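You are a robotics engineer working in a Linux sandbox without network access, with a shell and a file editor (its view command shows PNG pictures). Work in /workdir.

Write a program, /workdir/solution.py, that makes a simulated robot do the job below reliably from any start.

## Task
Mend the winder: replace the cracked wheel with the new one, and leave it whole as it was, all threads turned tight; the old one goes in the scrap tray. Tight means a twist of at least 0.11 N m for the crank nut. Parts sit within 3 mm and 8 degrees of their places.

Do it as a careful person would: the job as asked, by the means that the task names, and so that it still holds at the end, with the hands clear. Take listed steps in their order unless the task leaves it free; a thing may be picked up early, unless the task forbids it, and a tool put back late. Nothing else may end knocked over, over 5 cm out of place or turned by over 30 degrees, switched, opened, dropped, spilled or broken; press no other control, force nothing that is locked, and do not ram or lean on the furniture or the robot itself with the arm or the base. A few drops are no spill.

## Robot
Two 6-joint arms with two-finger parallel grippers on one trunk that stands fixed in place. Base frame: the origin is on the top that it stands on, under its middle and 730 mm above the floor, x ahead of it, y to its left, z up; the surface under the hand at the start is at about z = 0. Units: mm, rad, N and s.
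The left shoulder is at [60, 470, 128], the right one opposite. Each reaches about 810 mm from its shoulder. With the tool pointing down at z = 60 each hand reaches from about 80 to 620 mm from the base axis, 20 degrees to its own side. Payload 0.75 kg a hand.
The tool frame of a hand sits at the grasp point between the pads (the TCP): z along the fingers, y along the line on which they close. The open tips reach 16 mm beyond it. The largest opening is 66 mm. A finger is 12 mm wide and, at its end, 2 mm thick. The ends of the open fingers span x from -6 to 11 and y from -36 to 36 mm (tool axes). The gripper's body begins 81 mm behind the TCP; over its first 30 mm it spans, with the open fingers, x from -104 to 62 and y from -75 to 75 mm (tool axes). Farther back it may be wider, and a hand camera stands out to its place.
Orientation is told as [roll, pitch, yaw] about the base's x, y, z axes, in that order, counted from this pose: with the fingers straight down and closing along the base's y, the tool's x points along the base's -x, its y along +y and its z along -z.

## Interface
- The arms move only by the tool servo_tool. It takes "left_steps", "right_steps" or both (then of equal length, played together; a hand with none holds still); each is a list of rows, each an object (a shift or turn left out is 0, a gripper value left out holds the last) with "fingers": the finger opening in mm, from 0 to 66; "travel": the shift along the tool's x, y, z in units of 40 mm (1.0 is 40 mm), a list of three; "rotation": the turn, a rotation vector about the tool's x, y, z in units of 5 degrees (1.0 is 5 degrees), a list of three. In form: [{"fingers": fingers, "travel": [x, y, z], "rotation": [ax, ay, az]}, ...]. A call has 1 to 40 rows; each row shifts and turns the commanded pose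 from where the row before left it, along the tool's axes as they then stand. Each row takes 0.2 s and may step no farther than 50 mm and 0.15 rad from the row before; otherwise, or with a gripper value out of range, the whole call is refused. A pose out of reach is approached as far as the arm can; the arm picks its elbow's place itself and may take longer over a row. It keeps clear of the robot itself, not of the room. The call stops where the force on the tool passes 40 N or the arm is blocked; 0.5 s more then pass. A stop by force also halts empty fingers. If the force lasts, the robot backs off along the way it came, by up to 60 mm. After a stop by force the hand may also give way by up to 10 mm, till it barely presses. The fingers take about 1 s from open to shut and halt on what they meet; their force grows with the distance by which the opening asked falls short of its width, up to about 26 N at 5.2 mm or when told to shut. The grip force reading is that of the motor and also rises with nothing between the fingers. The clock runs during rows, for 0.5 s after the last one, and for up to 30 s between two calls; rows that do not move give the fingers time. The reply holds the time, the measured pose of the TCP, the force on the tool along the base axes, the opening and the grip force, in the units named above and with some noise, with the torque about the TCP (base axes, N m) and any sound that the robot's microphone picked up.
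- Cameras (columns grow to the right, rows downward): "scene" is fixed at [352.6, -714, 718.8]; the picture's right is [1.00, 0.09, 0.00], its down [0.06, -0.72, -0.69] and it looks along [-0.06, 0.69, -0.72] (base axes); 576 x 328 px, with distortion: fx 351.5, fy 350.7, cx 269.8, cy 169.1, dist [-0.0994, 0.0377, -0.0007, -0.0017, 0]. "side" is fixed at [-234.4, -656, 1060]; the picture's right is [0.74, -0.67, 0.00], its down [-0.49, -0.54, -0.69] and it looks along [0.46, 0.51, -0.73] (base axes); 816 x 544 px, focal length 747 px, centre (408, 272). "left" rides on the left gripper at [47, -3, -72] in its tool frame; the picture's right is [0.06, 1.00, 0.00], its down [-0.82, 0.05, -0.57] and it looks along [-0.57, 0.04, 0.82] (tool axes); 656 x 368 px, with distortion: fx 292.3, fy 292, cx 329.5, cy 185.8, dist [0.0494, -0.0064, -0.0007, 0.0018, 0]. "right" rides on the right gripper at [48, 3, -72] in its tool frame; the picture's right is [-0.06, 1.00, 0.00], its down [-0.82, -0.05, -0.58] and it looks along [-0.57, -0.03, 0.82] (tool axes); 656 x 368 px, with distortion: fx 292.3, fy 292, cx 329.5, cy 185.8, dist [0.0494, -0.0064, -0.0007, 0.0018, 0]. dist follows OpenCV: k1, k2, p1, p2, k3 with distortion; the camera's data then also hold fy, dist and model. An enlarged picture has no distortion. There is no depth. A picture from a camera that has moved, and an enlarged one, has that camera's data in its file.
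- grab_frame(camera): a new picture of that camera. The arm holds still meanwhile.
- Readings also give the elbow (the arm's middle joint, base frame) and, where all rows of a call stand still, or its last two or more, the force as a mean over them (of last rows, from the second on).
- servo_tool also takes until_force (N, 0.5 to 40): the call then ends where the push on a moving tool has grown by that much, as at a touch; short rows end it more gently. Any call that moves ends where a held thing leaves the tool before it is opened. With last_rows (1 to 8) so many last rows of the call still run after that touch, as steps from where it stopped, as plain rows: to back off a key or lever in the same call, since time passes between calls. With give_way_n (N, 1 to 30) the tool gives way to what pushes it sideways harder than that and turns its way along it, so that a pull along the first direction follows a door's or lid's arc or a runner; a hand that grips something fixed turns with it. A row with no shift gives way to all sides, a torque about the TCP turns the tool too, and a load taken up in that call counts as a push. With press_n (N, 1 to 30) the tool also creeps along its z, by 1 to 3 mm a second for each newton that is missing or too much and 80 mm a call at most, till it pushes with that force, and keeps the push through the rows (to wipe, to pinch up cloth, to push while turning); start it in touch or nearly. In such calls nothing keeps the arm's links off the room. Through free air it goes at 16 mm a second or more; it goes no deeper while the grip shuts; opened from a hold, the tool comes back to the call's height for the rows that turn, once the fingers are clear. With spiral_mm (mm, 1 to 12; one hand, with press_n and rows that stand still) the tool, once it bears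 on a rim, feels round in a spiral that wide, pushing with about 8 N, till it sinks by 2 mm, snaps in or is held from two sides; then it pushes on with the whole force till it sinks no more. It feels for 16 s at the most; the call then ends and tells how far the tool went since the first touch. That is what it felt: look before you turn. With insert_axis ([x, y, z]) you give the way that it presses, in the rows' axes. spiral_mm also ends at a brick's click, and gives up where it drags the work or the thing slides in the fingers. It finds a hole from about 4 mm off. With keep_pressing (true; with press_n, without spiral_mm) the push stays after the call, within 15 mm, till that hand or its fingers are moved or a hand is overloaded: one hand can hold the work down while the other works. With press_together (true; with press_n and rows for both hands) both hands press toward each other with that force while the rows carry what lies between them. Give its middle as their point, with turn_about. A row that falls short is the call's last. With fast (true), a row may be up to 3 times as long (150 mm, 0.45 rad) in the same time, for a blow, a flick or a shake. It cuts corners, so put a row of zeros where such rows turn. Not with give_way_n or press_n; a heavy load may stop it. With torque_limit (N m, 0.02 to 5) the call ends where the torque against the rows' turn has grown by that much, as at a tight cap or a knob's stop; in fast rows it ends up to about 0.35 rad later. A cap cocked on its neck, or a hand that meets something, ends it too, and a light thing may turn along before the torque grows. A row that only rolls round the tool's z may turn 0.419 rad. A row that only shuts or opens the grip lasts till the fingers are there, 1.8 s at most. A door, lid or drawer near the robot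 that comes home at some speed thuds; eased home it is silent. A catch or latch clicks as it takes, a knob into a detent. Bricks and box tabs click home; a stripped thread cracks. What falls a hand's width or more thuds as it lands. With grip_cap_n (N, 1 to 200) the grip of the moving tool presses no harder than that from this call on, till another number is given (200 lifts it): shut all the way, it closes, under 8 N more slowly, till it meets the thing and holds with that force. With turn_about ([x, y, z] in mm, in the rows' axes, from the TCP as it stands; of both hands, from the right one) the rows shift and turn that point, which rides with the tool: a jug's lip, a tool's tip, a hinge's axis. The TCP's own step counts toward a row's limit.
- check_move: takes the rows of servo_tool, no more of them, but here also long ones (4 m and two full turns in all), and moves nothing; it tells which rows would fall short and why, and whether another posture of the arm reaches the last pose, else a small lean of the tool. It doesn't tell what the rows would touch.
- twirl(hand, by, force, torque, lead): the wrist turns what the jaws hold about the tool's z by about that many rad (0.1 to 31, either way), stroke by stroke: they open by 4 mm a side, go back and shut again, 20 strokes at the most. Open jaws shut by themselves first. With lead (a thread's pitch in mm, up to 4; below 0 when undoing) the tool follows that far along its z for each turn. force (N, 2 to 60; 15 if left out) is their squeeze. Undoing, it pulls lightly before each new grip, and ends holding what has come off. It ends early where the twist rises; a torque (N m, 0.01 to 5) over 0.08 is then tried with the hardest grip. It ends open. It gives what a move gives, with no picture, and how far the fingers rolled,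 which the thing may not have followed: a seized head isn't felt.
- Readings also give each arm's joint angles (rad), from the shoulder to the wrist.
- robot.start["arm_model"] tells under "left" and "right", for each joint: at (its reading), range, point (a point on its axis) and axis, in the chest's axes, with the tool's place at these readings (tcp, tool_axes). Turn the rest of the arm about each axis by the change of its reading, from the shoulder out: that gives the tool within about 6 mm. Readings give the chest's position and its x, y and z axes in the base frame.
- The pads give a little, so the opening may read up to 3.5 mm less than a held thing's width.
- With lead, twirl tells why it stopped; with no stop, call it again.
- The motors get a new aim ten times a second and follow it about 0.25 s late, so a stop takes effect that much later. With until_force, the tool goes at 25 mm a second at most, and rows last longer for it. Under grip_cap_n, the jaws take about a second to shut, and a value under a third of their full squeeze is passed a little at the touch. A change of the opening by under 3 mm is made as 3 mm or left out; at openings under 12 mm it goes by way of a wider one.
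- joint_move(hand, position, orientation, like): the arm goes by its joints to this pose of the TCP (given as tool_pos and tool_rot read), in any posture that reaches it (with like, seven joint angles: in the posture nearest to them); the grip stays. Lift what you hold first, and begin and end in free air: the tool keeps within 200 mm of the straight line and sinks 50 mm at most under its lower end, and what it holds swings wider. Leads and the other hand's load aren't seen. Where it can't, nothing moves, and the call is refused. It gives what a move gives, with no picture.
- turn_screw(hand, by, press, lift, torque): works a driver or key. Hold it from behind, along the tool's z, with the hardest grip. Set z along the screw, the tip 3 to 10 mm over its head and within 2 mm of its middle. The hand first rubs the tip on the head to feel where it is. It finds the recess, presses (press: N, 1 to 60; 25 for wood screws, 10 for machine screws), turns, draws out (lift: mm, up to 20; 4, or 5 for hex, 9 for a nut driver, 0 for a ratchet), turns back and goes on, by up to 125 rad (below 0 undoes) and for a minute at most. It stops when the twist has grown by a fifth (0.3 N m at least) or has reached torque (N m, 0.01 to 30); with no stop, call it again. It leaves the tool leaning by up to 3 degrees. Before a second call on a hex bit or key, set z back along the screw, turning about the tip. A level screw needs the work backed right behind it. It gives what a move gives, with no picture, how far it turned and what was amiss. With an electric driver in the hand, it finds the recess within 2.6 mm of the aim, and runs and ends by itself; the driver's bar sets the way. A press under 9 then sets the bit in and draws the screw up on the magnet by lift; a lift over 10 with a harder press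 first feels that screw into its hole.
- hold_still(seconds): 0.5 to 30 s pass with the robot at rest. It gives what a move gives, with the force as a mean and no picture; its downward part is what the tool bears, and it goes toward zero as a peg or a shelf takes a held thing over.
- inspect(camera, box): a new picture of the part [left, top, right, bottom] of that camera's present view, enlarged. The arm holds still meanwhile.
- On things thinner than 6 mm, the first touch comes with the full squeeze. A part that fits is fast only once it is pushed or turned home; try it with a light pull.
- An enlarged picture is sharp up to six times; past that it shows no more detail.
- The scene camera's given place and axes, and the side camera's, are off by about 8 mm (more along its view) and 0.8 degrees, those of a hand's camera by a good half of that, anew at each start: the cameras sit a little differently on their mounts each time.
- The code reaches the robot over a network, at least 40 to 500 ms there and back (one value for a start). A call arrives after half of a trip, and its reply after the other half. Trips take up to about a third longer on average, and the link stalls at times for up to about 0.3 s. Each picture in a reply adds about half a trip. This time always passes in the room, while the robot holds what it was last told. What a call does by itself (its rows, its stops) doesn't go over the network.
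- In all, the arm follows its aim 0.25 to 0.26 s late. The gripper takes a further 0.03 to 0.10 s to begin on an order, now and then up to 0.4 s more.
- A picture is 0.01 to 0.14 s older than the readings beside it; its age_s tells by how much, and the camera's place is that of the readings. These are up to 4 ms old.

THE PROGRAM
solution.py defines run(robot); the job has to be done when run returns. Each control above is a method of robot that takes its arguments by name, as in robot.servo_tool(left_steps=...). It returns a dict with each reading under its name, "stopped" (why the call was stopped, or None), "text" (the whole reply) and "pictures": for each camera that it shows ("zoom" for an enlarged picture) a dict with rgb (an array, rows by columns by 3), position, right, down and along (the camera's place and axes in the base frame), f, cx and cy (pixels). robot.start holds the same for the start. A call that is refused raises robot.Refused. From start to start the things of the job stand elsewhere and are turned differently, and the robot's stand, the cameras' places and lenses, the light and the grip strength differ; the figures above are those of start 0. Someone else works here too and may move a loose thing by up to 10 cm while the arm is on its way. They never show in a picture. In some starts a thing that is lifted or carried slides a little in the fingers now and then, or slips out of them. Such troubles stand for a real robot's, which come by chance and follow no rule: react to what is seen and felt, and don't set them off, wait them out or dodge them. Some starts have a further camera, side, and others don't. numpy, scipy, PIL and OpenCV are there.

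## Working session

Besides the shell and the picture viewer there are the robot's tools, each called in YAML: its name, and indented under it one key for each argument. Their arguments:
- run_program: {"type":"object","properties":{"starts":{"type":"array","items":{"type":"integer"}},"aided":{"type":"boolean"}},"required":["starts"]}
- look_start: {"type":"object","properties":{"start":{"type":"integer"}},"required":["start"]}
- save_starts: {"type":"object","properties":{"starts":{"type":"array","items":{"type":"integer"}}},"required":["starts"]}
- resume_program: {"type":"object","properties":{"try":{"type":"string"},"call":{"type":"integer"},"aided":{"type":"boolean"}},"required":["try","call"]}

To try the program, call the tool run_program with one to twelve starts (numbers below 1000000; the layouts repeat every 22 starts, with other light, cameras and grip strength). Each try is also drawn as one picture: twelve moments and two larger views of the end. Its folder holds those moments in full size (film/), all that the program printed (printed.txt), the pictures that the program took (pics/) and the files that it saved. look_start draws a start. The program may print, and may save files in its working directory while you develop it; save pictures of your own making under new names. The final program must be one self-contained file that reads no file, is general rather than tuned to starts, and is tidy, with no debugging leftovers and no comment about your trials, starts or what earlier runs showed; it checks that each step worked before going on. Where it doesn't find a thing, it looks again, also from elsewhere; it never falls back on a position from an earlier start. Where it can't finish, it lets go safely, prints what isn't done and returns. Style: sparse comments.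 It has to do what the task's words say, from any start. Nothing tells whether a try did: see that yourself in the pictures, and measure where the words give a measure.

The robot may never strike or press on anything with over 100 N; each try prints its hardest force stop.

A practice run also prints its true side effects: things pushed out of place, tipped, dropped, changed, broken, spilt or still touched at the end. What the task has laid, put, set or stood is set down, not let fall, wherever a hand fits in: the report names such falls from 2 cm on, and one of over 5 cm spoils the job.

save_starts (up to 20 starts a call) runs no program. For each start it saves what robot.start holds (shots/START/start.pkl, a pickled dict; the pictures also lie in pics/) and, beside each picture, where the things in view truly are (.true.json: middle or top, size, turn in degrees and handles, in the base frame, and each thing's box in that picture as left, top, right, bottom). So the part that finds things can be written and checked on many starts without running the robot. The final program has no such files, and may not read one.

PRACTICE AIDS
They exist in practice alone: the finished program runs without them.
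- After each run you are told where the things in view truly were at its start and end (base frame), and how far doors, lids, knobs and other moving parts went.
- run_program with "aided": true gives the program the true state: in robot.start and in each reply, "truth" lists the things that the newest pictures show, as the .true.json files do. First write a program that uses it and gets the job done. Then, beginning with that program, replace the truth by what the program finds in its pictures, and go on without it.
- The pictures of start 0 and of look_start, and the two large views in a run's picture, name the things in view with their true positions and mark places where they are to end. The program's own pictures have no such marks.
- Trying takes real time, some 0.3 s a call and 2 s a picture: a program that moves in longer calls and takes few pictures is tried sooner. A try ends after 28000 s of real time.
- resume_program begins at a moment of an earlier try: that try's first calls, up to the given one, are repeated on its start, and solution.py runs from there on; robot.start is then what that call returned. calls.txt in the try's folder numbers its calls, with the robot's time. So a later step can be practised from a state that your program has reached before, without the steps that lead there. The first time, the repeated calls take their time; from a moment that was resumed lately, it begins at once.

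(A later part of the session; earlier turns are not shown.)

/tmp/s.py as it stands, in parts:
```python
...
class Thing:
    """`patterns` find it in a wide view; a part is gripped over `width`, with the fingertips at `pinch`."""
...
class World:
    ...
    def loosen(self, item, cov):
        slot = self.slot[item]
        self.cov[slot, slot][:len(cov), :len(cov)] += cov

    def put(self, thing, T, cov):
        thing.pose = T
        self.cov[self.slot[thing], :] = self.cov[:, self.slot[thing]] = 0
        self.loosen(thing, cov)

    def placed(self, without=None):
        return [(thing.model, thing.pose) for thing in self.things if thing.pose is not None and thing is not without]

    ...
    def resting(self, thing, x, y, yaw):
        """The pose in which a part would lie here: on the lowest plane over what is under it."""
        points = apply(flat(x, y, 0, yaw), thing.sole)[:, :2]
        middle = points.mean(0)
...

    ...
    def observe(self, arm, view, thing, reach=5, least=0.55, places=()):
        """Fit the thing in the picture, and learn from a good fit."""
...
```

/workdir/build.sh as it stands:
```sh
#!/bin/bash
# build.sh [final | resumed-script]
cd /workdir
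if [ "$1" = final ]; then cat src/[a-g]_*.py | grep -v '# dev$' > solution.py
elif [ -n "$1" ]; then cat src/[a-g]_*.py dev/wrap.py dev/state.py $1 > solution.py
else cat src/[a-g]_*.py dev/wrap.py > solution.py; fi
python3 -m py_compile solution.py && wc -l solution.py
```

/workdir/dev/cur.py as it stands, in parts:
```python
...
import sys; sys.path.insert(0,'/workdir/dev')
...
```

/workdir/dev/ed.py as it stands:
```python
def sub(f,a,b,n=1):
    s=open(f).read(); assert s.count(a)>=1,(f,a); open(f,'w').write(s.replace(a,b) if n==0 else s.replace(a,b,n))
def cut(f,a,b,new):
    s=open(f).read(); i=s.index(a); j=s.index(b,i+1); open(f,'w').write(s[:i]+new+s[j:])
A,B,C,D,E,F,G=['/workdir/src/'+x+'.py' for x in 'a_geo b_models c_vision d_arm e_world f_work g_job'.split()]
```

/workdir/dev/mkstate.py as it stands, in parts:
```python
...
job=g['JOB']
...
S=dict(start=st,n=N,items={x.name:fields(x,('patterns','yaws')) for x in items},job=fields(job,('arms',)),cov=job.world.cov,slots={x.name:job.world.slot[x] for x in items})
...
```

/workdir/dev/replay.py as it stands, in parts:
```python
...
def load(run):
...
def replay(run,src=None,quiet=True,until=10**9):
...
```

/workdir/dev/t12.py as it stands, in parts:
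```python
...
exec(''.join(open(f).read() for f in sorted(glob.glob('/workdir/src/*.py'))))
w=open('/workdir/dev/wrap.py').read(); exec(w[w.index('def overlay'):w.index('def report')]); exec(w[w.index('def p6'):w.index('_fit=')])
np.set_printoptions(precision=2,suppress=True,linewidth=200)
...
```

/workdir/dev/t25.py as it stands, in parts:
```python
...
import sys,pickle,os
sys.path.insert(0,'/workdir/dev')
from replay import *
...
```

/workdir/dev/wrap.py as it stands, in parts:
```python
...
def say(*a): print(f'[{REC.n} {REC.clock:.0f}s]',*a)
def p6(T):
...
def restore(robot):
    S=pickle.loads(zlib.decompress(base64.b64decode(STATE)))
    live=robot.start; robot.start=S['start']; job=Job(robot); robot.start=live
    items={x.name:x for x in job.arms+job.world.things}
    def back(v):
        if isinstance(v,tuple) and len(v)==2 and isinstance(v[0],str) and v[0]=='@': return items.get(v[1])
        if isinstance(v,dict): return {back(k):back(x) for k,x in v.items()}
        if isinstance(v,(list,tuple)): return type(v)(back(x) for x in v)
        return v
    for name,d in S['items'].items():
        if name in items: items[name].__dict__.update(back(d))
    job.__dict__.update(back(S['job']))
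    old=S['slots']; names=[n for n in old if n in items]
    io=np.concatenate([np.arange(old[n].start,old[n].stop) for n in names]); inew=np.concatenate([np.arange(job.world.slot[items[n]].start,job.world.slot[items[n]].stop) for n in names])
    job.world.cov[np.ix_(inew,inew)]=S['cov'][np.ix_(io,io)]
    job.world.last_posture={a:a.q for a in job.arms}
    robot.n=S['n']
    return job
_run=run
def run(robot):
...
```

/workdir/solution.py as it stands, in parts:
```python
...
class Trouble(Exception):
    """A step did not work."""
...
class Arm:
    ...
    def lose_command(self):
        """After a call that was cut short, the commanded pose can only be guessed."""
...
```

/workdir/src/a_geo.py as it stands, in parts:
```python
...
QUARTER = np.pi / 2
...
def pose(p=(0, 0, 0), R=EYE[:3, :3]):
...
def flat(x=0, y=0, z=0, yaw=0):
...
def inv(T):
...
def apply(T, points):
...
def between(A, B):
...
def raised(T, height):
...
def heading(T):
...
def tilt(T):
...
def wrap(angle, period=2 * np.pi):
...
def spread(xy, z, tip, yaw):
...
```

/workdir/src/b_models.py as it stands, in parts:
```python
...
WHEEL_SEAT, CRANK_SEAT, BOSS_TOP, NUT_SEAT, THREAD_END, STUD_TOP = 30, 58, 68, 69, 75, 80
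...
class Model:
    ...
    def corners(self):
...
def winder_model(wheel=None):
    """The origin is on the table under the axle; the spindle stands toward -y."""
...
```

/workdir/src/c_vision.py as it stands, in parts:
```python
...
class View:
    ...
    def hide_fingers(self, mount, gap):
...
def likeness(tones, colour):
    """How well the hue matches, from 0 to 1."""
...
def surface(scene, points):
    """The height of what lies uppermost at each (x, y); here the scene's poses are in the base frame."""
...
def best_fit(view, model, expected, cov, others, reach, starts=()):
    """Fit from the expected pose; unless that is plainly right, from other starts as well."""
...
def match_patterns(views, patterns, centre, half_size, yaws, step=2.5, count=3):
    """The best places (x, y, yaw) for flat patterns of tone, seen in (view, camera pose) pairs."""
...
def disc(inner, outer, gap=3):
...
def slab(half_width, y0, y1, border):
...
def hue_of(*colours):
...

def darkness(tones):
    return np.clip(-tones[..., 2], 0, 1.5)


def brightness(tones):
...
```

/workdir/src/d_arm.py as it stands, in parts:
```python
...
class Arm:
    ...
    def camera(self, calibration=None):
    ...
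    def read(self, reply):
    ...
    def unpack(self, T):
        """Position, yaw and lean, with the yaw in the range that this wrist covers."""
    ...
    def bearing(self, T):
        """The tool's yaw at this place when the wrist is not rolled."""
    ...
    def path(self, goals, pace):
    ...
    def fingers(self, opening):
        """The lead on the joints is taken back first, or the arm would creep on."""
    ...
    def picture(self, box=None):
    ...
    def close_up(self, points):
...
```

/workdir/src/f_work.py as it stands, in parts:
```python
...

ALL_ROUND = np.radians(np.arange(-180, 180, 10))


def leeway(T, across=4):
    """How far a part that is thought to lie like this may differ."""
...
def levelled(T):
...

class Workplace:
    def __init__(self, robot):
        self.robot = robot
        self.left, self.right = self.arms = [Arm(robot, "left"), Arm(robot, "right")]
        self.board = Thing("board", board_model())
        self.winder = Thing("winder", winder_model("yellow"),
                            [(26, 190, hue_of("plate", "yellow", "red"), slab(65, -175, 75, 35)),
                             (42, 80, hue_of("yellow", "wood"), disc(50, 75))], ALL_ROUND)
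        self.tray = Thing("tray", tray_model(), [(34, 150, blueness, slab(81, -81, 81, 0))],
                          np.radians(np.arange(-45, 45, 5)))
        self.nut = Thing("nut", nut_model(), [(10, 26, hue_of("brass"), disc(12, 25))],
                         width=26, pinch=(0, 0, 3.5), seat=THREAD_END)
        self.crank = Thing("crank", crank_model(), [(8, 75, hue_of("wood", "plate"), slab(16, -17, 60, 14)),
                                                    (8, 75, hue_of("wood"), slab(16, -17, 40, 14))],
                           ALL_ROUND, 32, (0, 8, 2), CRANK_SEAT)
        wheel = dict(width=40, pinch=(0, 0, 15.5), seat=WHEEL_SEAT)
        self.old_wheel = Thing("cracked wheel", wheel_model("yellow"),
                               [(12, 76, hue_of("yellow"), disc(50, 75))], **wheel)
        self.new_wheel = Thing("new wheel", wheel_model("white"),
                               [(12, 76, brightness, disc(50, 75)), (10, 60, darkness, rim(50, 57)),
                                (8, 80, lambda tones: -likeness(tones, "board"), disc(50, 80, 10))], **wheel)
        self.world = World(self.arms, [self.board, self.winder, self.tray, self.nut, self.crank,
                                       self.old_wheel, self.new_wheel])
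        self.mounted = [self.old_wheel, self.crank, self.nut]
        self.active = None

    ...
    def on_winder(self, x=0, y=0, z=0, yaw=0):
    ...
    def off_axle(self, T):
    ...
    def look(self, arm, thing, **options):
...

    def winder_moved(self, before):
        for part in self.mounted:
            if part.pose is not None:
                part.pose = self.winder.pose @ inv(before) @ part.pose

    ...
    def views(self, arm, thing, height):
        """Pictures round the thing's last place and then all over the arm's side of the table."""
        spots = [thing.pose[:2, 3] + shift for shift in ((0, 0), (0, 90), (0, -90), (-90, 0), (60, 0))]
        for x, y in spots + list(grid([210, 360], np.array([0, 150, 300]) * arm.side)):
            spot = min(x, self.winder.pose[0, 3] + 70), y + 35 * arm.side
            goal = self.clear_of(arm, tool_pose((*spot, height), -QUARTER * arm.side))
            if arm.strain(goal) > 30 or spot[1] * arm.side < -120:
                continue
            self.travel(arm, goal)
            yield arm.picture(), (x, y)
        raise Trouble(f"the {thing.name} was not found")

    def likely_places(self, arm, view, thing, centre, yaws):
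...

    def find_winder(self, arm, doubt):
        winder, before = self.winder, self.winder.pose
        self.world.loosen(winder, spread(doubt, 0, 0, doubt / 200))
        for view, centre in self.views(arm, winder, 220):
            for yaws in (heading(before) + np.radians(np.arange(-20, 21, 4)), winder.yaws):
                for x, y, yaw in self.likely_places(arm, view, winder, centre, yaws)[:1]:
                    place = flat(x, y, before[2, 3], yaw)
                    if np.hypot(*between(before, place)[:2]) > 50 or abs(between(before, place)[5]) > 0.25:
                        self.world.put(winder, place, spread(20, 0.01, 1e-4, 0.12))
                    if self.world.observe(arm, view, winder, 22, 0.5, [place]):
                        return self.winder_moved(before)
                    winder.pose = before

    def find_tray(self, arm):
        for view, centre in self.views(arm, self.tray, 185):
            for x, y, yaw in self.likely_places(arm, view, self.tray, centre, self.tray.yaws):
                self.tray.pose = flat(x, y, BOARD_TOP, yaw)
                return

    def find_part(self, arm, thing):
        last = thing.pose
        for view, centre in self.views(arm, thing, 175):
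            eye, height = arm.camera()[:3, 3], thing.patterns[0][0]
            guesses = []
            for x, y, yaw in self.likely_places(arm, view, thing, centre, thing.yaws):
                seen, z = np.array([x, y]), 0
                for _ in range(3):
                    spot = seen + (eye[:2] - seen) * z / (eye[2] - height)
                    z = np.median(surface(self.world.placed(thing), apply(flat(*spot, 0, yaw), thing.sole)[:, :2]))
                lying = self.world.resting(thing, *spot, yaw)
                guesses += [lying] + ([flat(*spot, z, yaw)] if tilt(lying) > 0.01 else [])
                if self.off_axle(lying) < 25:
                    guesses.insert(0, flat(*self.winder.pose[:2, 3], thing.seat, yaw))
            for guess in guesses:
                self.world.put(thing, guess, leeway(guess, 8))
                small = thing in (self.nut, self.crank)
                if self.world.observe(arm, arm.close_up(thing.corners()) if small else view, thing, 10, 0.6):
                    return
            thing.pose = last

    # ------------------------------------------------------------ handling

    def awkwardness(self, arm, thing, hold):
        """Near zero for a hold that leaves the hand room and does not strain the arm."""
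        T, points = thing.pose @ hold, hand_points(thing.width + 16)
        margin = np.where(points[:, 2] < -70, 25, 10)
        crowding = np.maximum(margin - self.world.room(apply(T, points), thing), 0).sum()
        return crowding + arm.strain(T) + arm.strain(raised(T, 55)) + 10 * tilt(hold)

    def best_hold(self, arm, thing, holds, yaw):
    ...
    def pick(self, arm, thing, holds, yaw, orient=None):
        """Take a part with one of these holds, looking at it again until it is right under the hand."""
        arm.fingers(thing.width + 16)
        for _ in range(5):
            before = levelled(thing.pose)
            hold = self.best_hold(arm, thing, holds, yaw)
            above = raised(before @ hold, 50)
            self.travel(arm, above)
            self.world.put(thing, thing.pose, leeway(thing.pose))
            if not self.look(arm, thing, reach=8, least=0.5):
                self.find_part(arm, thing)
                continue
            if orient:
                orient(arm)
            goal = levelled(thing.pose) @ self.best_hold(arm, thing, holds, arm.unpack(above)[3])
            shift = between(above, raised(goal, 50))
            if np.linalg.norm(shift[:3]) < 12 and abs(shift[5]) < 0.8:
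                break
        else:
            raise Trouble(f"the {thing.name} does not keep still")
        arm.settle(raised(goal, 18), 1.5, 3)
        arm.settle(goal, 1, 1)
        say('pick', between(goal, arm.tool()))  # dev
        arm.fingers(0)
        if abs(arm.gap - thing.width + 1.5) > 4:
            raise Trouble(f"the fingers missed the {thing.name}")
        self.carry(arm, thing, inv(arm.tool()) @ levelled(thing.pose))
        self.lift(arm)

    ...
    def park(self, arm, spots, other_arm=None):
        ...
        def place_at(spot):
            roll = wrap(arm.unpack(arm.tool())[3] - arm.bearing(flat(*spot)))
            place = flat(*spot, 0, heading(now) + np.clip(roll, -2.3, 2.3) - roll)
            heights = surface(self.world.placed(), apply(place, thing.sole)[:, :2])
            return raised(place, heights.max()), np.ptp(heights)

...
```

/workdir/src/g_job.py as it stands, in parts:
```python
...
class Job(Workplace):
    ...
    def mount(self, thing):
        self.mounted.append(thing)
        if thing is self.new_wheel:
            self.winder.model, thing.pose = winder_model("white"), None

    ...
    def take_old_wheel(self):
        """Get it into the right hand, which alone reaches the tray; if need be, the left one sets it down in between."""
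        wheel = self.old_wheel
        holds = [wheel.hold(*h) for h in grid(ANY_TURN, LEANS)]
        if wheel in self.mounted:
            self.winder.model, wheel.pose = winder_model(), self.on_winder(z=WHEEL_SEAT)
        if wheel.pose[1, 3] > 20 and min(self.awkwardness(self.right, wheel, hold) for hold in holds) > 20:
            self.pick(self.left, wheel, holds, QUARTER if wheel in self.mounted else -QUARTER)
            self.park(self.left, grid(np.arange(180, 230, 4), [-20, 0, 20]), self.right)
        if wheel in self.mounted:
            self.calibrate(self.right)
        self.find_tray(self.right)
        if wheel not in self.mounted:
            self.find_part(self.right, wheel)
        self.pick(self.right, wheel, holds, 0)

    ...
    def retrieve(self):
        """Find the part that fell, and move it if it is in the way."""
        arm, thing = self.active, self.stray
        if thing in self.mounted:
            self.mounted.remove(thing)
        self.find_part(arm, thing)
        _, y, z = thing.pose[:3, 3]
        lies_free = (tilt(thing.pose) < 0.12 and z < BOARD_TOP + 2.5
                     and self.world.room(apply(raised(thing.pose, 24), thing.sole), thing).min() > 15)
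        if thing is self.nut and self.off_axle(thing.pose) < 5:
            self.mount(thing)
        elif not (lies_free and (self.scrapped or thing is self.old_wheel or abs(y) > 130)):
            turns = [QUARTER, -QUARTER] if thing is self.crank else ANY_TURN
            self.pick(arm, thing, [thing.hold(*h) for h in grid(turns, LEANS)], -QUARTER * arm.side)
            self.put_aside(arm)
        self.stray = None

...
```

```bash
cd /workdir; ps aux --sort=-%cpu | head -4 | cut -c1-200; cat /tmp/bash_jobs.1000/f6511f35e7be/stdout | tail -5; cat /tmp/bash_jobs.1000/f6511f35e7be/stderr | tail; free -m; ls -la runs/*/rec.pkl | tail -12
```

```text
USER       PID %CPU %MEM    VSZ   RSS TTY      STAT START   TIME COMMAND
root      5891  3.1  0.0      0     0 ?        I<   23:11   0:01 [kworker/1:1H-kblockd]
root      5784  2.8  0.0      0     0 ?        I<   23:01   0:18 [kworker/1:2H-kblockd]
        pickle.dump({n:dict(s,view=s['view'].__dict__) for n,s in S.items()},open(f,'wb'))
    S=pickle.load(open(f,'rb'))
    for s in S.values():
        v=View.__new__(View); v.__dict__=s['view']; s['view']=v
    return S
               total        used        free      shared  buff/cache   available
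Mem:            3984        3905          79          13          42          79
Swap:              0           0           0
-rw-r--r-- 1 agent agent   3532418 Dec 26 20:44 runs/024_start0/rec.pkl
-rw-r--r-- 1 agent agent  19862679 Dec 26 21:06 runs/025_start44/rec.pkl
-rw-r--r-- 1 agent agent  21162291 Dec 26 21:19 runs/026_start49/rec.pkl
-rw-r--r-- 1 agent agent  20720863 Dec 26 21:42 runs/028_start64/rec.pkl
-rw-r--r-- 1 agent agent 124650674 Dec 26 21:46 runs/028_start67/rec.pkl
-rw-r--r-- 1 agent agent   2987595 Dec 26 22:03 runs/029_start67/rec.pkl
-rw-r--r-- 1 agent agent   5103523 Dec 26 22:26 runs/030_start44/rec.pkl
-rw-r--r-- 1 agent agent   3036409 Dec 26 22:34 runs/031_start44/rec.pkl
-rw-r--r-- 1 agent agent  21702698 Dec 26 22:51 runs/032_start105/rec.pkl
-rw-r--r-- 1 agent agent  38689550 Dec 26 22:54 runs/032_start111/rec.pkl
-rw-r--r-- 1 agent agent  23838401 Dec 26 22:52 runs/032_start112/rec.pkl
-rw-r--r-- 1 agent agent  21851031 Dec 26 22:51 runs/032_start114/rec.pkl
```

```bash
kill -- -$(cat /tmp/bash_jobs.1000/f6511f35e7be/pid); sleep 2; cd /workdir && cat > dev/wide.py <<'EOF'
"""wide.py RUN [until]: recorded wide views -> /tmp/wide_RUN.pkl"""
import sys,pickle,os
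sys.path.insert(0,'/workdir/dev')
from replay import *
r=sys.argv[1]
g,shots=replay('runs/'+r,until=int(sys.argv[2]) if len(sys.argv)>2 else 10**9)
out=[(r,n,s['view'].__dict__,s['cam'],s['tool'],s['poses'],s['gap']) for n,s in sorted(shots.items()) if s['view'].dist.any() and s['tool'][2,3]>150 and s['poses'].get('winder') is not None]
pickle.dump(out,open(f'/tmp/wide_{r}.pkl','wb')); print(r,len(out))
EOF
for r in "025_start44 260" "026_start49 210" "028_start64 190" "032_start111 228" "032_start112 190"; do timeout 100 python3 dev/wide.py $r; done
```

```text
025_start44 8
026_start49 14
028_start64 5
032_start111 19
032_start112 7
```

```bash
cd /workdir && cat > dev/t25.py <<'EOF'
import sys,glob; sys.path.insert(0,'/workdir/dev')
from cur import *
ALL=np.radians(np.arange(-180,180,10))
def offboard(t): return -likeness(t,"board")
P={'old':[(26,190,hue_of("plate","yellow","red"),slab(65,-175,75,35)),(42,80,hue_of("yellow","wood"),disc(50,75))],
   'b':[(26,190,lambda t: hue_of("plate","red")(t)/2-likeness(t,"board"),slab(65,-175,75,35)),(42,80,lambda t:-hue_of("plate","board")(t),disc(50,65))],
   'c':[(26,190,hue_of("plate","yellow","red"),slab(65,-175,75,35)),(26,190,offboard,slab(65,-175,75,35)),(42,80,lambda t:np.maximum(hue_of("yellow","wood")(t),brightness(t))-likeness(t,"board"),disc(50,65))],
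}
for f in sorted(glob.glob('/tmp/wide_*.pkl')):
    L=pickle.load(open(f,'rb'))
    for r,n,vd,cam,tool,poses,gap in L:
        W=poses['winder']
        if r=='032_start111' and n>200: W=flat(280.6,-8.7)
        if np.hypot(*(tool[:2,3]-W[:2,3]))>140 or tool[2,3]<190: continue
        v=View.__new__(View); v.__dict__=vd
        s=f'{r} {n} {tool[:3,3].round()} '
        for k,p in P.items():
            c=match_patterns([(v,cam)],p,W[:2,3]+[30,-20],170,ALL)
            s+=f'| {k}: '+' '.join(f'{sc:.2f}({x-W[0,3]:.0f},{y-W[1,3]:.0f},{np.degrees(yaw):.0f})' for sc,x,y,yaw in c[:2])
        print(s)
EOF
timeout 400 python3 dev/t25.py
```

```text
025_start44 8 [364. -47. 209.] | old: 1.30(0,0,-180) 0.95(0,22,0)| b: 1.01(-2,0,0) 0.76(0,22,0)| c: 1.70(0,0,0) 1.56(5,30,0)
025_start44 73 [380.  23. 216.] | old: 1.33(0,-5,0) 1.03(0,-28,0)| b: 1.03(2,-113,0) 1.00(2,-135,-180)| c: 1.76(0,-3,0) 1.46(2,-25,0)
025_start44 217 [375. -44. 218.] | old: 0.47(0,38,0) 0.44(22,30,-130)| b: 0.92(0,-0,0) 0.68(-2,22,0)| c: 1.28(2,-0,0) 1.08(2,28,0)
025_start44 244 [378. -45. 219.] | old: 0.47(0,38,0) 0.44(22,30,-130)| b: 0.93(0,0,0) 0.69(-2,22,0)| c: 1.28(2,0,0) 1.08(2,28,0)
026_start49 8 [323.  64. 217.] | old: 1.36(0,0,0) 1.09(0,-22,0)| b: 1.28(0,-108,-180) 1.26(0,-5,0)| c: 1.84(0,0,0) 1.52(2,-22,0)
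026_start49 94 [333.   0. 216.] | old: 1.07(0,5,90) 0.84(22,15,70)| b: 0.93(-2,150,0) 0.80(-25,150,10)| c: 1.59(-18,150,10) 1.56(5,15,0)
028_start64 8 [314. 135. 212.] | old: 1.50(0,0,0) 1.09(-2,-22,0)| b: 1.25(-2,2,0) 1.24(-2,-108,-180)| c: 2.01(0,0,0) 1.58(-2,-22,0)
032_start111 12 [280. -25. 210.] | old: 1.22(0,0,-180) 0.88(0,22,-180)| b: 0.76(-5,25,0) 0.74(0,2,0)| c: 1.63(0,0,0) 1.43(2,25,0)
032_start111 74 [293.  22. 208.] | old: 1.41(0,0,0) 1.07(0,-22,0)| b: 1.27(0,-112,-180) 1.23(0,2,0)| c: 1.94(0,0,0) 1.60(2,-22,0)
032_start111 207 [281.  25. 213.] | old: 0.61(2,-98,0) 0.58(2,-75,0)| b: 1.39(2,2,0) 1.14(2,-110,-180)| c: 1.63(2,0,0) 1.13(2,-22,0)
032_start111 209 [280. 112. 218.] | old: 0.69(2,-98,0) 0.64(2,-75,0)| b: 1.62(2,5,0) 1.12(2,28,0)| c: 1.88(2,2,0) 1.34(2,25,0)
032_start111 211 [282. -63. 220.] | old: 0.66(2,-168,0) 0.57(25,-170,0)| b: 0.97(5,-135,0) 0.86(5,-112,0)| c: 1.09(5,-165,0) 0.99(10,-135,0)
032_start111 213 [191.  27. 220.] | old: 0.34(2,-190,10) 0.33(-5,-152,10)| b: 1.29(0,0,0) 0.97(2,-105,-180)| c: 1.54(2,-2,0) 1.18(2,20,0)
032_start111 215 [343.  29. 223.] | old: 0.45(5,-100,0) 0.42(8,-122,0)| b: 1.09(2,0,0) 0.85(2,-105,-180)| c: 1.37(2,0,0) 0.96(0,-22,0)
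032_start111 217 [207.  31. 217.] | old: 0.45(5,-190,10) 0.42(-2,-152,10)| b: 1.28(0,2,0) 0.97(0,-105,-180)| c: 1.52(2,-2,0) 1.19(2,20,0)
032_start111 219 [351.  38. 220.] | old: 0.38(8,-102,0) 0.37(32,-112,-10)| b: 1.13(2,2,0) 0.82(2,-20,0)| c: 1.39(2,2,0) 0.98(2,-20,0)
032_start112 8 [375. 132. 211.] | old: 1.51(0,0,0) 1.09(0,-22,0)| b: 1.45(0,2,0) 1.33(0,-110,-180)| c: 2.05(0,0,0) 1.69(0,-22,0)
```

```bash
cd /workdir && cat > /tmp/e4.py <<'EOF'
exec(open('/workdir/dev/ed.py').read())
sub(C,'''def darkness(tones):''','''def off_board(tones):
    return -likeness(tones, "board")


def wheel_face(tones):
    return np.maximum(hue_of("yellow", "wood")(tones), brightness(tones)) + off_board(tones)


def darkness(tones):''')
sub(F,'''                             (42, 80, hue_of("yellow", "wood"), disc(50, 75))], ALL_ROUND)''','''                             (26, 190, off_board, slab(65, -175, 75, 35)), (42, 80, wheel_face, disc(50, 65))],
                            ALL_ROUND)''')
sub(F,'(8, 80, lambda tones: -likeness(tones, "board"), disc(50, 80, 10))','(8, 80, off_board, disc(50, 80, 10))')
sub(F,'''        spots = [thing.pose[:2, 3] + shift''','''        if arm.gap < 60:
            arm.fingers(66)
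        spots = [thing.pose[:2, 3] + shift''')
cut(F,'    def find_winder(self','    def find_tray','''    def find_winder(self, arm, doubt):
        winder, before = self.winder, self.winder.pose
        self.world.loosen(winder, spread(doubt, 0, 0, doubt / 200))
        for view, centre in self.views(arm, winder, 220):
            near, far = [], []
            for x, y, yaw in self.likely_places(arm, view, winder, centre, heading(before) + winder.yaws):
                place = flat(x, y, before[2, 3], yaw)
                shift = between(before, place)
                (near if np.hypot(*shift[:2]) < 50 and abs(shift[5]) < 0.25 else far).append(place)
            if self.world.observe(arm, view, winder, 22, 0.62, near):
                return self.winder_moved(before)
            for place in far + near:
                self.world.put(winder, place, spread(20, 0.01, 1e-4, 0.12))
                if self.world.observe(arm, view, winder, 22, 0.62):
                    return self.winder_moved(before)
            winder.pose = before

''')
cut(F,'    def find_part(self','    # ------------------------------------------------------------ handling','''    def ways_to_lie(self, arm, thing, x, y, yaw):
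        """The poses of a part whose pattern was seen at this place of the table's plane."""
        eye, seen, z = arm.camera()[:3, 3], np.array([x, y]), 0
        for _ in range(3):
            spot = seen + (eye[:2] - seen) * z / (eye[2] - thing.patterns[0][0])
            z = np.median(surface(self.world.placed(thing), apply(flat(*spot, 0, yaw), thing.sole)[:, :2]))
        lying = self.world.resting(thing, *spot, yaw)
        on_axle = [flat(*self.winder.pose[:2, 3], thing.seat, yaw)] * int(self.off_axle(lying) < 25)
        return on_axle + [lying] + [flat(*spot, z, yaw)] * int(tilt(lying) > 0.01)

    def recognise(self, arm, thing, guesses, across, view=None):
        """Fit a loose part, starting from the guess that suits the picture best."""
        if thing is self.crank:
            guesses = guesses + [guess @ END_FOR_END for guess in guesses]
        if thing in (self.nut, self.crank):
            view = arm.close_up(np.vstack([apply(guess, thing.model.corners()) for guess in guesses]))
        view, scene = view or arm.picture(), self.world.scene(arm, thing)

        def merit(guess):
            fit = best_fit(view, thing.model, inv(arm.camera()) @ guess, leeway(guess, across), scene, 9)
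            return fit.share * min(fit.count, 40)

        last, guess = thing.pose, max(guesses, key=merit) if len(guesses) > 1 else guesses[0]
        self.world.put(thing, guess, leeway(guess, across))
        if self.world.observe(arm, view, thing, 9, 0.6):
            return True
        thing.pose = last
        return False

    def find_part(self, arm, thing):
        for view, centre in self.views(arm, thing, 175):
            for place in self.likely_places(arm, view, thing, centre, thing.yaws):
                if self.recognise(arm, thing, self.ways_to_lie(arm, thing, *place), 8, view):
                    return

''')
sub(F,'''            self.world.put(thing, thing.pose, leeway(thing.pose))
            if not self.look(arm, thing, reach=8, least=0.5):
                self.find_part(arm, thing)
                continue
''','''            if not self.recognise(arm, thing, [thing.pose], 4):
                self.find_part(arm, thing)
                continue
''')
sub(F,'''        arm.fingers(thing.width + 16)
        for _ in range(5):
            before = levelled(thing.pose)
            hold = self.best_hold(arm, thing, holds, yaw)
            above = raised(before @ hold, 50)
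''','''        for _ in range(5):
            above = raised(levelled(thing.pose) @ self.best_hold(arm, thing, holds, yaw), 50)
            arm.fingers(thing.width + 16)
''')
sub(F,'''ALL_ROUND = np.radians(np.arange(-180, 180, 10))
''','''ALL_ROUND = np.radians(np.arange(-180, 180, 10))
END_FOR_END = flat(0, 43, 0, np.pi)
''')
sub(F,'''            roll = wrap(arm.unpack(arm.tool())[3] - arm.bearing(flat(*spot)))
            place = flat(*spot, 0, heading(now) + np.clip(roll, -2.3, 2.3) - roll)
''','''            bearing = arm.bearing(flat(*spot))
            roll = wrap(arm.unpack(arm.tool())[3] - bearing)
            yaw = bearing + 2.3 - QUARTER if thing is self.crank else heading(now) + np.clip(roll, -2.3, 2.3) - roll
            place = flat(*spot, 0, yaw)
''')
sub(G,'''        elif not (lies_free and (self.scrapped or thing is self.old_wheel or abs(y) > 130)):''','''        elif thing is self.crank or not (lies_free and (self.scrapped or thing is self.old_wheel or abs(y) > 130)):''')
EOF
python3 /tmp/e4.py && ./build.sh && cat dev/t19.py && timeout 500 python3 dev/t19.py | tail -8
```

```text
1816 solution.py
exec(open('/workdir/dev/t12.py').read().split("if __name__")[0])
import json
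for n in [*range(40),44,*range(49,68)]:
    class R: start=pickle.load(open(f'/workdir/shots/{n}/start.pkl','rb'))
    j=Job(R); T={}
    for f in glob.glob(f'/workdir/shots/{n}/pics/*.true.json'):
        for t in json.load(open(f))['things']:
            if 'centre' in t: T.setdefault(t['name'],t)
    scene=View(R.start['pictures']['scene']); views=[(scene,scene.told)]
    for arm in j.arms: arm.lens.hide_fingers(arm.mount,arm.gap); views.append((arm.lens,arm.lens.told))
    o=[]
    P=j.new_wheel.patterns[:2]; Q=[(8,80,lambda t:-likeness(t,'board'),disc(50,80,10))]
    for name,pat,yaws,half in (('new wheel',P,[0],450),('new wheel',P+Q,[0],450),('scrap tray',j.tray.patterns,j.tray.yaws,450),('cracked wheel',j.winder.patterns,j.winder.yaws,250)):
        p=np.array(T[name]['centre'])[:2] if name in T else np.zeros(2)
        c=match_patterns(views,pat,(340,50),half,yaws,5,12); s,x,y,yaw=c[0]
        other=max([k[0] for k in c if np.hypot(k[1]-p[0],k[2]-p[1])>75],default=0)
        o.append(f'{x-p[0]:5.0f} {y-p[1]:5.0f} {np.degrees(yaw):3.0f} {s:.2f} ({other:.2f})'+(' BAD' if np.hypot(x-p[0],y-p[1])>55 else '    '))
    print(f'{n:2d}',' | '.join(o))
60   -11    -9   0 1.89 (1.62)     |   -11    -9   0 2.94 (1.87)     |   -12    -5   5 1.07 (0.44)     |     3    -5 -10 3.02 (2.84)    
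61    12    -3   0 1.94 (1.66)     |    12    -3   0 2.79 (2.16)     |     3   -10   5 1.43 (0.48)     |     3    -5   0 4.72 (2.92)    
62    -6   -14   0 2.42 (1.24)     |    -6   -14   0 3.52 (1.75)     |    -2   -20   5 1.38 (0.63)     |     3     0   0 3.95 (2.57)    
63    -8    22   0 1.45 (1.02)     |    -8    17   0 2.19 (1.34)     |   -12    20  -5 0.89 (0.37)     |    -7    20   0 4.09 (3.10)    
64    -8     3   0 2.44 (1.07)     |    -8     8   0 3.77 (1.68)     |    -7     5   5 1.50 (0.78)     |   -12    10   0 5.11 (3.16)    
65    -9   -15   0 2.39 (1.03)     |    -9   -15   0 3.53 (1.20)     |   -32   -15  -5 1.27 (1.07)     |   -22   -15   0 3.49 (2.58)    
66   -10    13   0 2.53 (1.03)     |   -10    13   0 4.19 (1.41)     |   -12     5  -5 1.60 (0.77)     |   -12    15   0 4.66 (3.51)    
67    16    24   0 1.67 (1.46)     |    16    24   0 2.73 (1.94)     |    13     0  -5 1.29 (0.54)     |     8    45   0 2.62 (2.13)    
```

```bash
cd /workdir && cat > dev/t26.py <<'EOF'
exec(open('/workdir/dev/t12.py').read().split("if __name__")[0])
import json
a=(26,190,hue_of("plate","yellow","red"),slab(65,-175,75,35)); b=(42,80,hue_of("yellow","wood"),disc(50,75)); c=(26,190,off_board,slab(65,-175,75,35)); d=(42,80,wheel_face,disc(50,65))
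PS={'ab':[a,b],'acd':[a,c,d],'abc':[a,b,c],'abcd':[a,b,c,d]}
res={k:[] for k in PS}
for n in [*range(40),44,*range(49,68)]:
    class R: start=pickle.load(open(f'/workdir/shots/{n}/start.pkl','rb'))
    j=Job(R); T={}
    for f in glob.glob(f'/workdir/shots/{n}/pics/*.true.json'):
        for t in json.load(open(f))['things']:
            if 'centre' in t: T.setdefault(t['name'],t)
    scene=View(R.start['pictures']['scene']); views=[(scene,scene.told)]
    for arm in j.arms: arm.lens.hide_fingers(arm.mount,arm.gap); views.append((arm.lens,arm.lens.told))
    p=np.array(T['cracked wheel']['centre'])[:2]
    for k,pat in PS.items():
        cc=match_patterns(views,pat,(340,50),250,j.winder.yaws,5,12); s,x,y,yaw=cc[0]
        other=max([q[0] for q in cc if np.hypot(q[1]-p[0],q[2]-p[1])>75],default=0)
        res[k].append((np.hypot(x-p[0],y-p[1]),abs(np.degrees(yaw)),s/max(other,.01)))
for k,r in res.items():
    r=np.array(r); print(k,'err',np.sort(r[:,0])[-5:].round(),'yaw',np.sort(r[:,1])[-6:].round(),'margin',np.sort(r[:,2])[:5].round(2))
EOF
timeout 550 python3 dev/t26.py
```

```text
ab err [27. 28. 28. 30. 34.] yaw [10. 10. 10. 20. 20. 20.] margin [1.39 1.49 1.55 1.62 1.64]
acd err [ 27.  29.  31.  46. 157.] yaw [10. 10. 10. 10. 10. 10.] margin [1.   1.06 1.2  1.2  1.23]
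abc err [24. 25. 27. 27. 28.] yaw [ 0.  0.  0.  0. 10. 10.] margin [1.26 1.26 1.3  1.33 1.36]
abcd err [26. 30. 31. 34. 37.] yaw [10. 10. 10. 10. 10. 20.] margin [1.33 1.44 1.49 1.5  1.52]
```

```bash
cd /workdir && cat > /tmp/e5.py <<'EOF'
exec(open('/workdir/dev/ed.py').read())
cut(C,'def wheel_face','def darkness','')
cut(F,'        self.winder = Thing("winder"','        self.tray = Thing','''        self.winder = Thing("winder", winder_model("yellow"), winder_patterns("yellow"), ALL_ROUND)
''')
sub(F,'''class Workplace:''','''def winder_patterns(wheel):
    plate = slab(65, -175, 75, 35)
    faces = {"yellow": [(42, 80, hue_of("yellow", "wood"), disc(50, 75))], None: [],
             "white": [(42, 80, lambda tones: brightness(tones) + off_board(tones), disc(50, 65))]}
    return [(26, 190, hue_of("plate", "yellow", "red"), plate), (26, 190, off_board, plate)] + faces[wheel]


class Workplace:''')
sub(F,'''    def winder_moved(self''','''    def winder_bears(self, wheel):
        self.winder.model, self.winder.patterns = winder_model(wheel), winder_patterns(wheel)

    def winder_moved(self''')
sub(G,'''            self.winder.model, thing.pose = winder_model("white"), None''','''            self.winder_bears("white")
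            thing.pose = None''')
sub(G,'''            self.winder.model, wheel.pose = winder_model(), self.on_winder(z=WHEEL_SEAT)''','''            self.winder_bears(None)
            wheel.pose = self.on_winder(z=WHEEL_SEAT)''')
sub('/workdir/dev/wrap.py','''    robot.n=S['n']
''','''    robot.n=S['n']
    job.winder_bears("white" if job.new_wheel in job.mounted else "yellow" if job.old_wheel in job.mounted and job.old_wheel.pose is None else None)
''')
EOF
python3 /tmp/e5.py && timeout 200 python3 dev/mkstate.py runs/032_start111 91 && cat > dev/r1.py <<'EOF'
def resumed(job):
    job.retrieve()
    say('crank', p6(job.crank.pose))
EOF
./build.sh dev/r1.py
```

```text
state at 91 ['left', 'right', 'board', 'winder', 'tray', 'nut', 'crank', 'old_wheel', 'new_wheel', 'mounted', 'active', 'nut_arm', 'stray', 'calibrated', 'scrapped', 'tight', 'straight']
1826 solution.py
```

resume_program:
  try: "032_start111"
  call: 91

```text
start 111: the program ran to its end; ended at 192 s after 19 calls; force stops 0; side effects: none; picture: runs/033_start111/film.png
truly, at the start (base frame, mm): new wheel middle [294.0, 231.0, 27.0], turned -88.0 degrees; crank middle [272.0, 12.0, 84.0], turned 90.0 degrees; crank nut middle [272.0, -10.0, 76.0], turned -90.0 degrees; cracked wheel middle [272.0, -10.0, 49.0], turned -90.0 degrees; scrap tray top [272.0, -310.0, 12.0], turned -90.0 degrees; winder base middle [272.0, -60.0, 87.0], turned -90.0 degrees; winder leaflet middle [522.0, -65.0, 133.0], turned -88.0 degrees; parts board middle [272.0, -60.0, 4.0], turned -90.0 degrees; scrap tray middle [272.0, -310.0, 23.0], turned -90.0 degrees
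truly, at the end (base frame, mm): new wheel middle [294.0, 231.0, 27.0], turned -88.0 degrees; crank middle [130.0, 331.0, 26.0], turned 64.0 degrees; crank nut middle [132.0, -191.0, 7.0], turned 19.0 degrees; cracked wheel middle [272.0, -10.0, 49.0], turned -90.0 degrees; scrap tray top [272.0, -310.0, 12.0], turned -90.0 degrees; scrap tray middle [272.0, -310.0, 23.0], turned -90.0 degrees; winder base middle [272.0, -60.0, 87.0], turned -90.0 degrees; parts board middle [272.0, -60.0, 4.0], turned -90.0 degrees
[94 169s] candidates [[1.31, 153.83, 245.29, -0.35], [1.3, 168.83, 287.79, 2.79], [0.79, 146.33, 222.79, -0.35]]
[95 169s] see crank: n 111 share 0.97 d [0.  3.1 0.7] [ 0.4 -0.5  0.3] sd [0.2 0.3 0.6] [0.5 1.1 0.1]
[95 169s]     crank [154.5 248.2   4.8] yaw -19.7 tip [-13.4   0.1] | tool [132.6 329.5 177.3] yaw -89.4 tip [-0.4  1. ]
[98 173s] see crank: n 84 share 0.95 d [-0.4 -1.4  0.7] [ 0.8 -0.2 -0.3] sd [0.2 0.4 0.6] [0.6 0.9 0.3]
[98 173s]     crank [153.7 247.4   5. ] yaw -20.0 tip [-13.8  -0.6] | tool [153.8 253.5  76.5] yaw -111.2 tip [-10.8   8.6]
[99 176s] settled in 1 [-1.1  0.2 -2.5] [ 2. -0.  4.]
[102 179s] settled in 3 [ 0.2 -0.1  0.3] [-6. -1.  1.]
[102 179s] pick [ 0.01 -0.22  0.26  0.    0.    0.  ]
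[106 185s] see held crank: n 45 share 0.98 d [0.  0.1 0. ] [-0.2 -0.   0.4] sd [0.1 0.5 0.4] [0.6 0.8 0.1]
[106 185s]     grip [ 0.   7.9 17.9] yaw -90.4 tip [0.  8.1]
[107 187s] settled in 1 [-0.6 -0.3 -0.4] [ 2. -5.  2.]
[108 189s] set down [124.1 309.7   0.3] yaw -26.2 tip [0.  0.1] 4.7
[110 192s] crank [124.1 309.7   0. ] yaw -26.2 tip [0. 0.]
[110 192s] cpu 2
```

```bash
cd /workdir && cat > dev/chaos.py <<'EOF'
import random
MAXDROP = {'nut': 4, 'crank': 4, 'cracked wheel': 2, 'new wheel': 2}
DROPS = Counter(); RNG = random.Random()
_servo = Arm.servo
def servo(self, rows):
    across = sum(np.hypot(*r.get('travel', [0, 0])[:2]) for r in rows) * 40
    if self.held and across > 60 and len(rows) > 6 and DROPS[self.held.name] < MAXDROP[self.held.name] and RNG.random() < 0.7:
        RNG.seed(RNG.random() + self.reply['clock'])
        k = RNG.randrange(1, len(rows) - 3)
        DROPS[self.held.name] += 1
        rows = [dict(r) for r in rows[:k + 3]]
        rows[k]['fingers'] = min(self.held.width + 12, 66)
        self.read(self.robot.servo_tool(**{self.name + '_steps': rows}))
        self.read(self.robot.servo_tool(**{self.name + '_steps': [{}, {}, {'fingers': 0}]}))
        self.lose_command()
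        say('DROP', self.held.name, p6(self.tool() @ self.grip))
        r = self.robot.r.grab_frame(camera='scene')
        for t in r.get('truth', []):
            if self.held.name.split()[-1] in t.get('name', ''): say('TRUTH', {k: v for k, v in t.items() if k != 'box'})
        raise Trouble('dropped on purpose')
    _servo(self, rows)
Arm.servo = servo
_Counter = Counter
class Counter(_Counter):
    def __setitem__(s, k, v): _Counter.__setitem__(s, k, v if 'fell' in k else min(v, 3) + 0.13 * (v > 3) + (s.get(k, 0) - 3) * (s.get(k, 0) > 3))
EOF
cat src/[a-g]_*.py dev/wrap.py dev/chaos.py > solution.py; python3 -m py_compile solution.py
```

```text
(no output)
```

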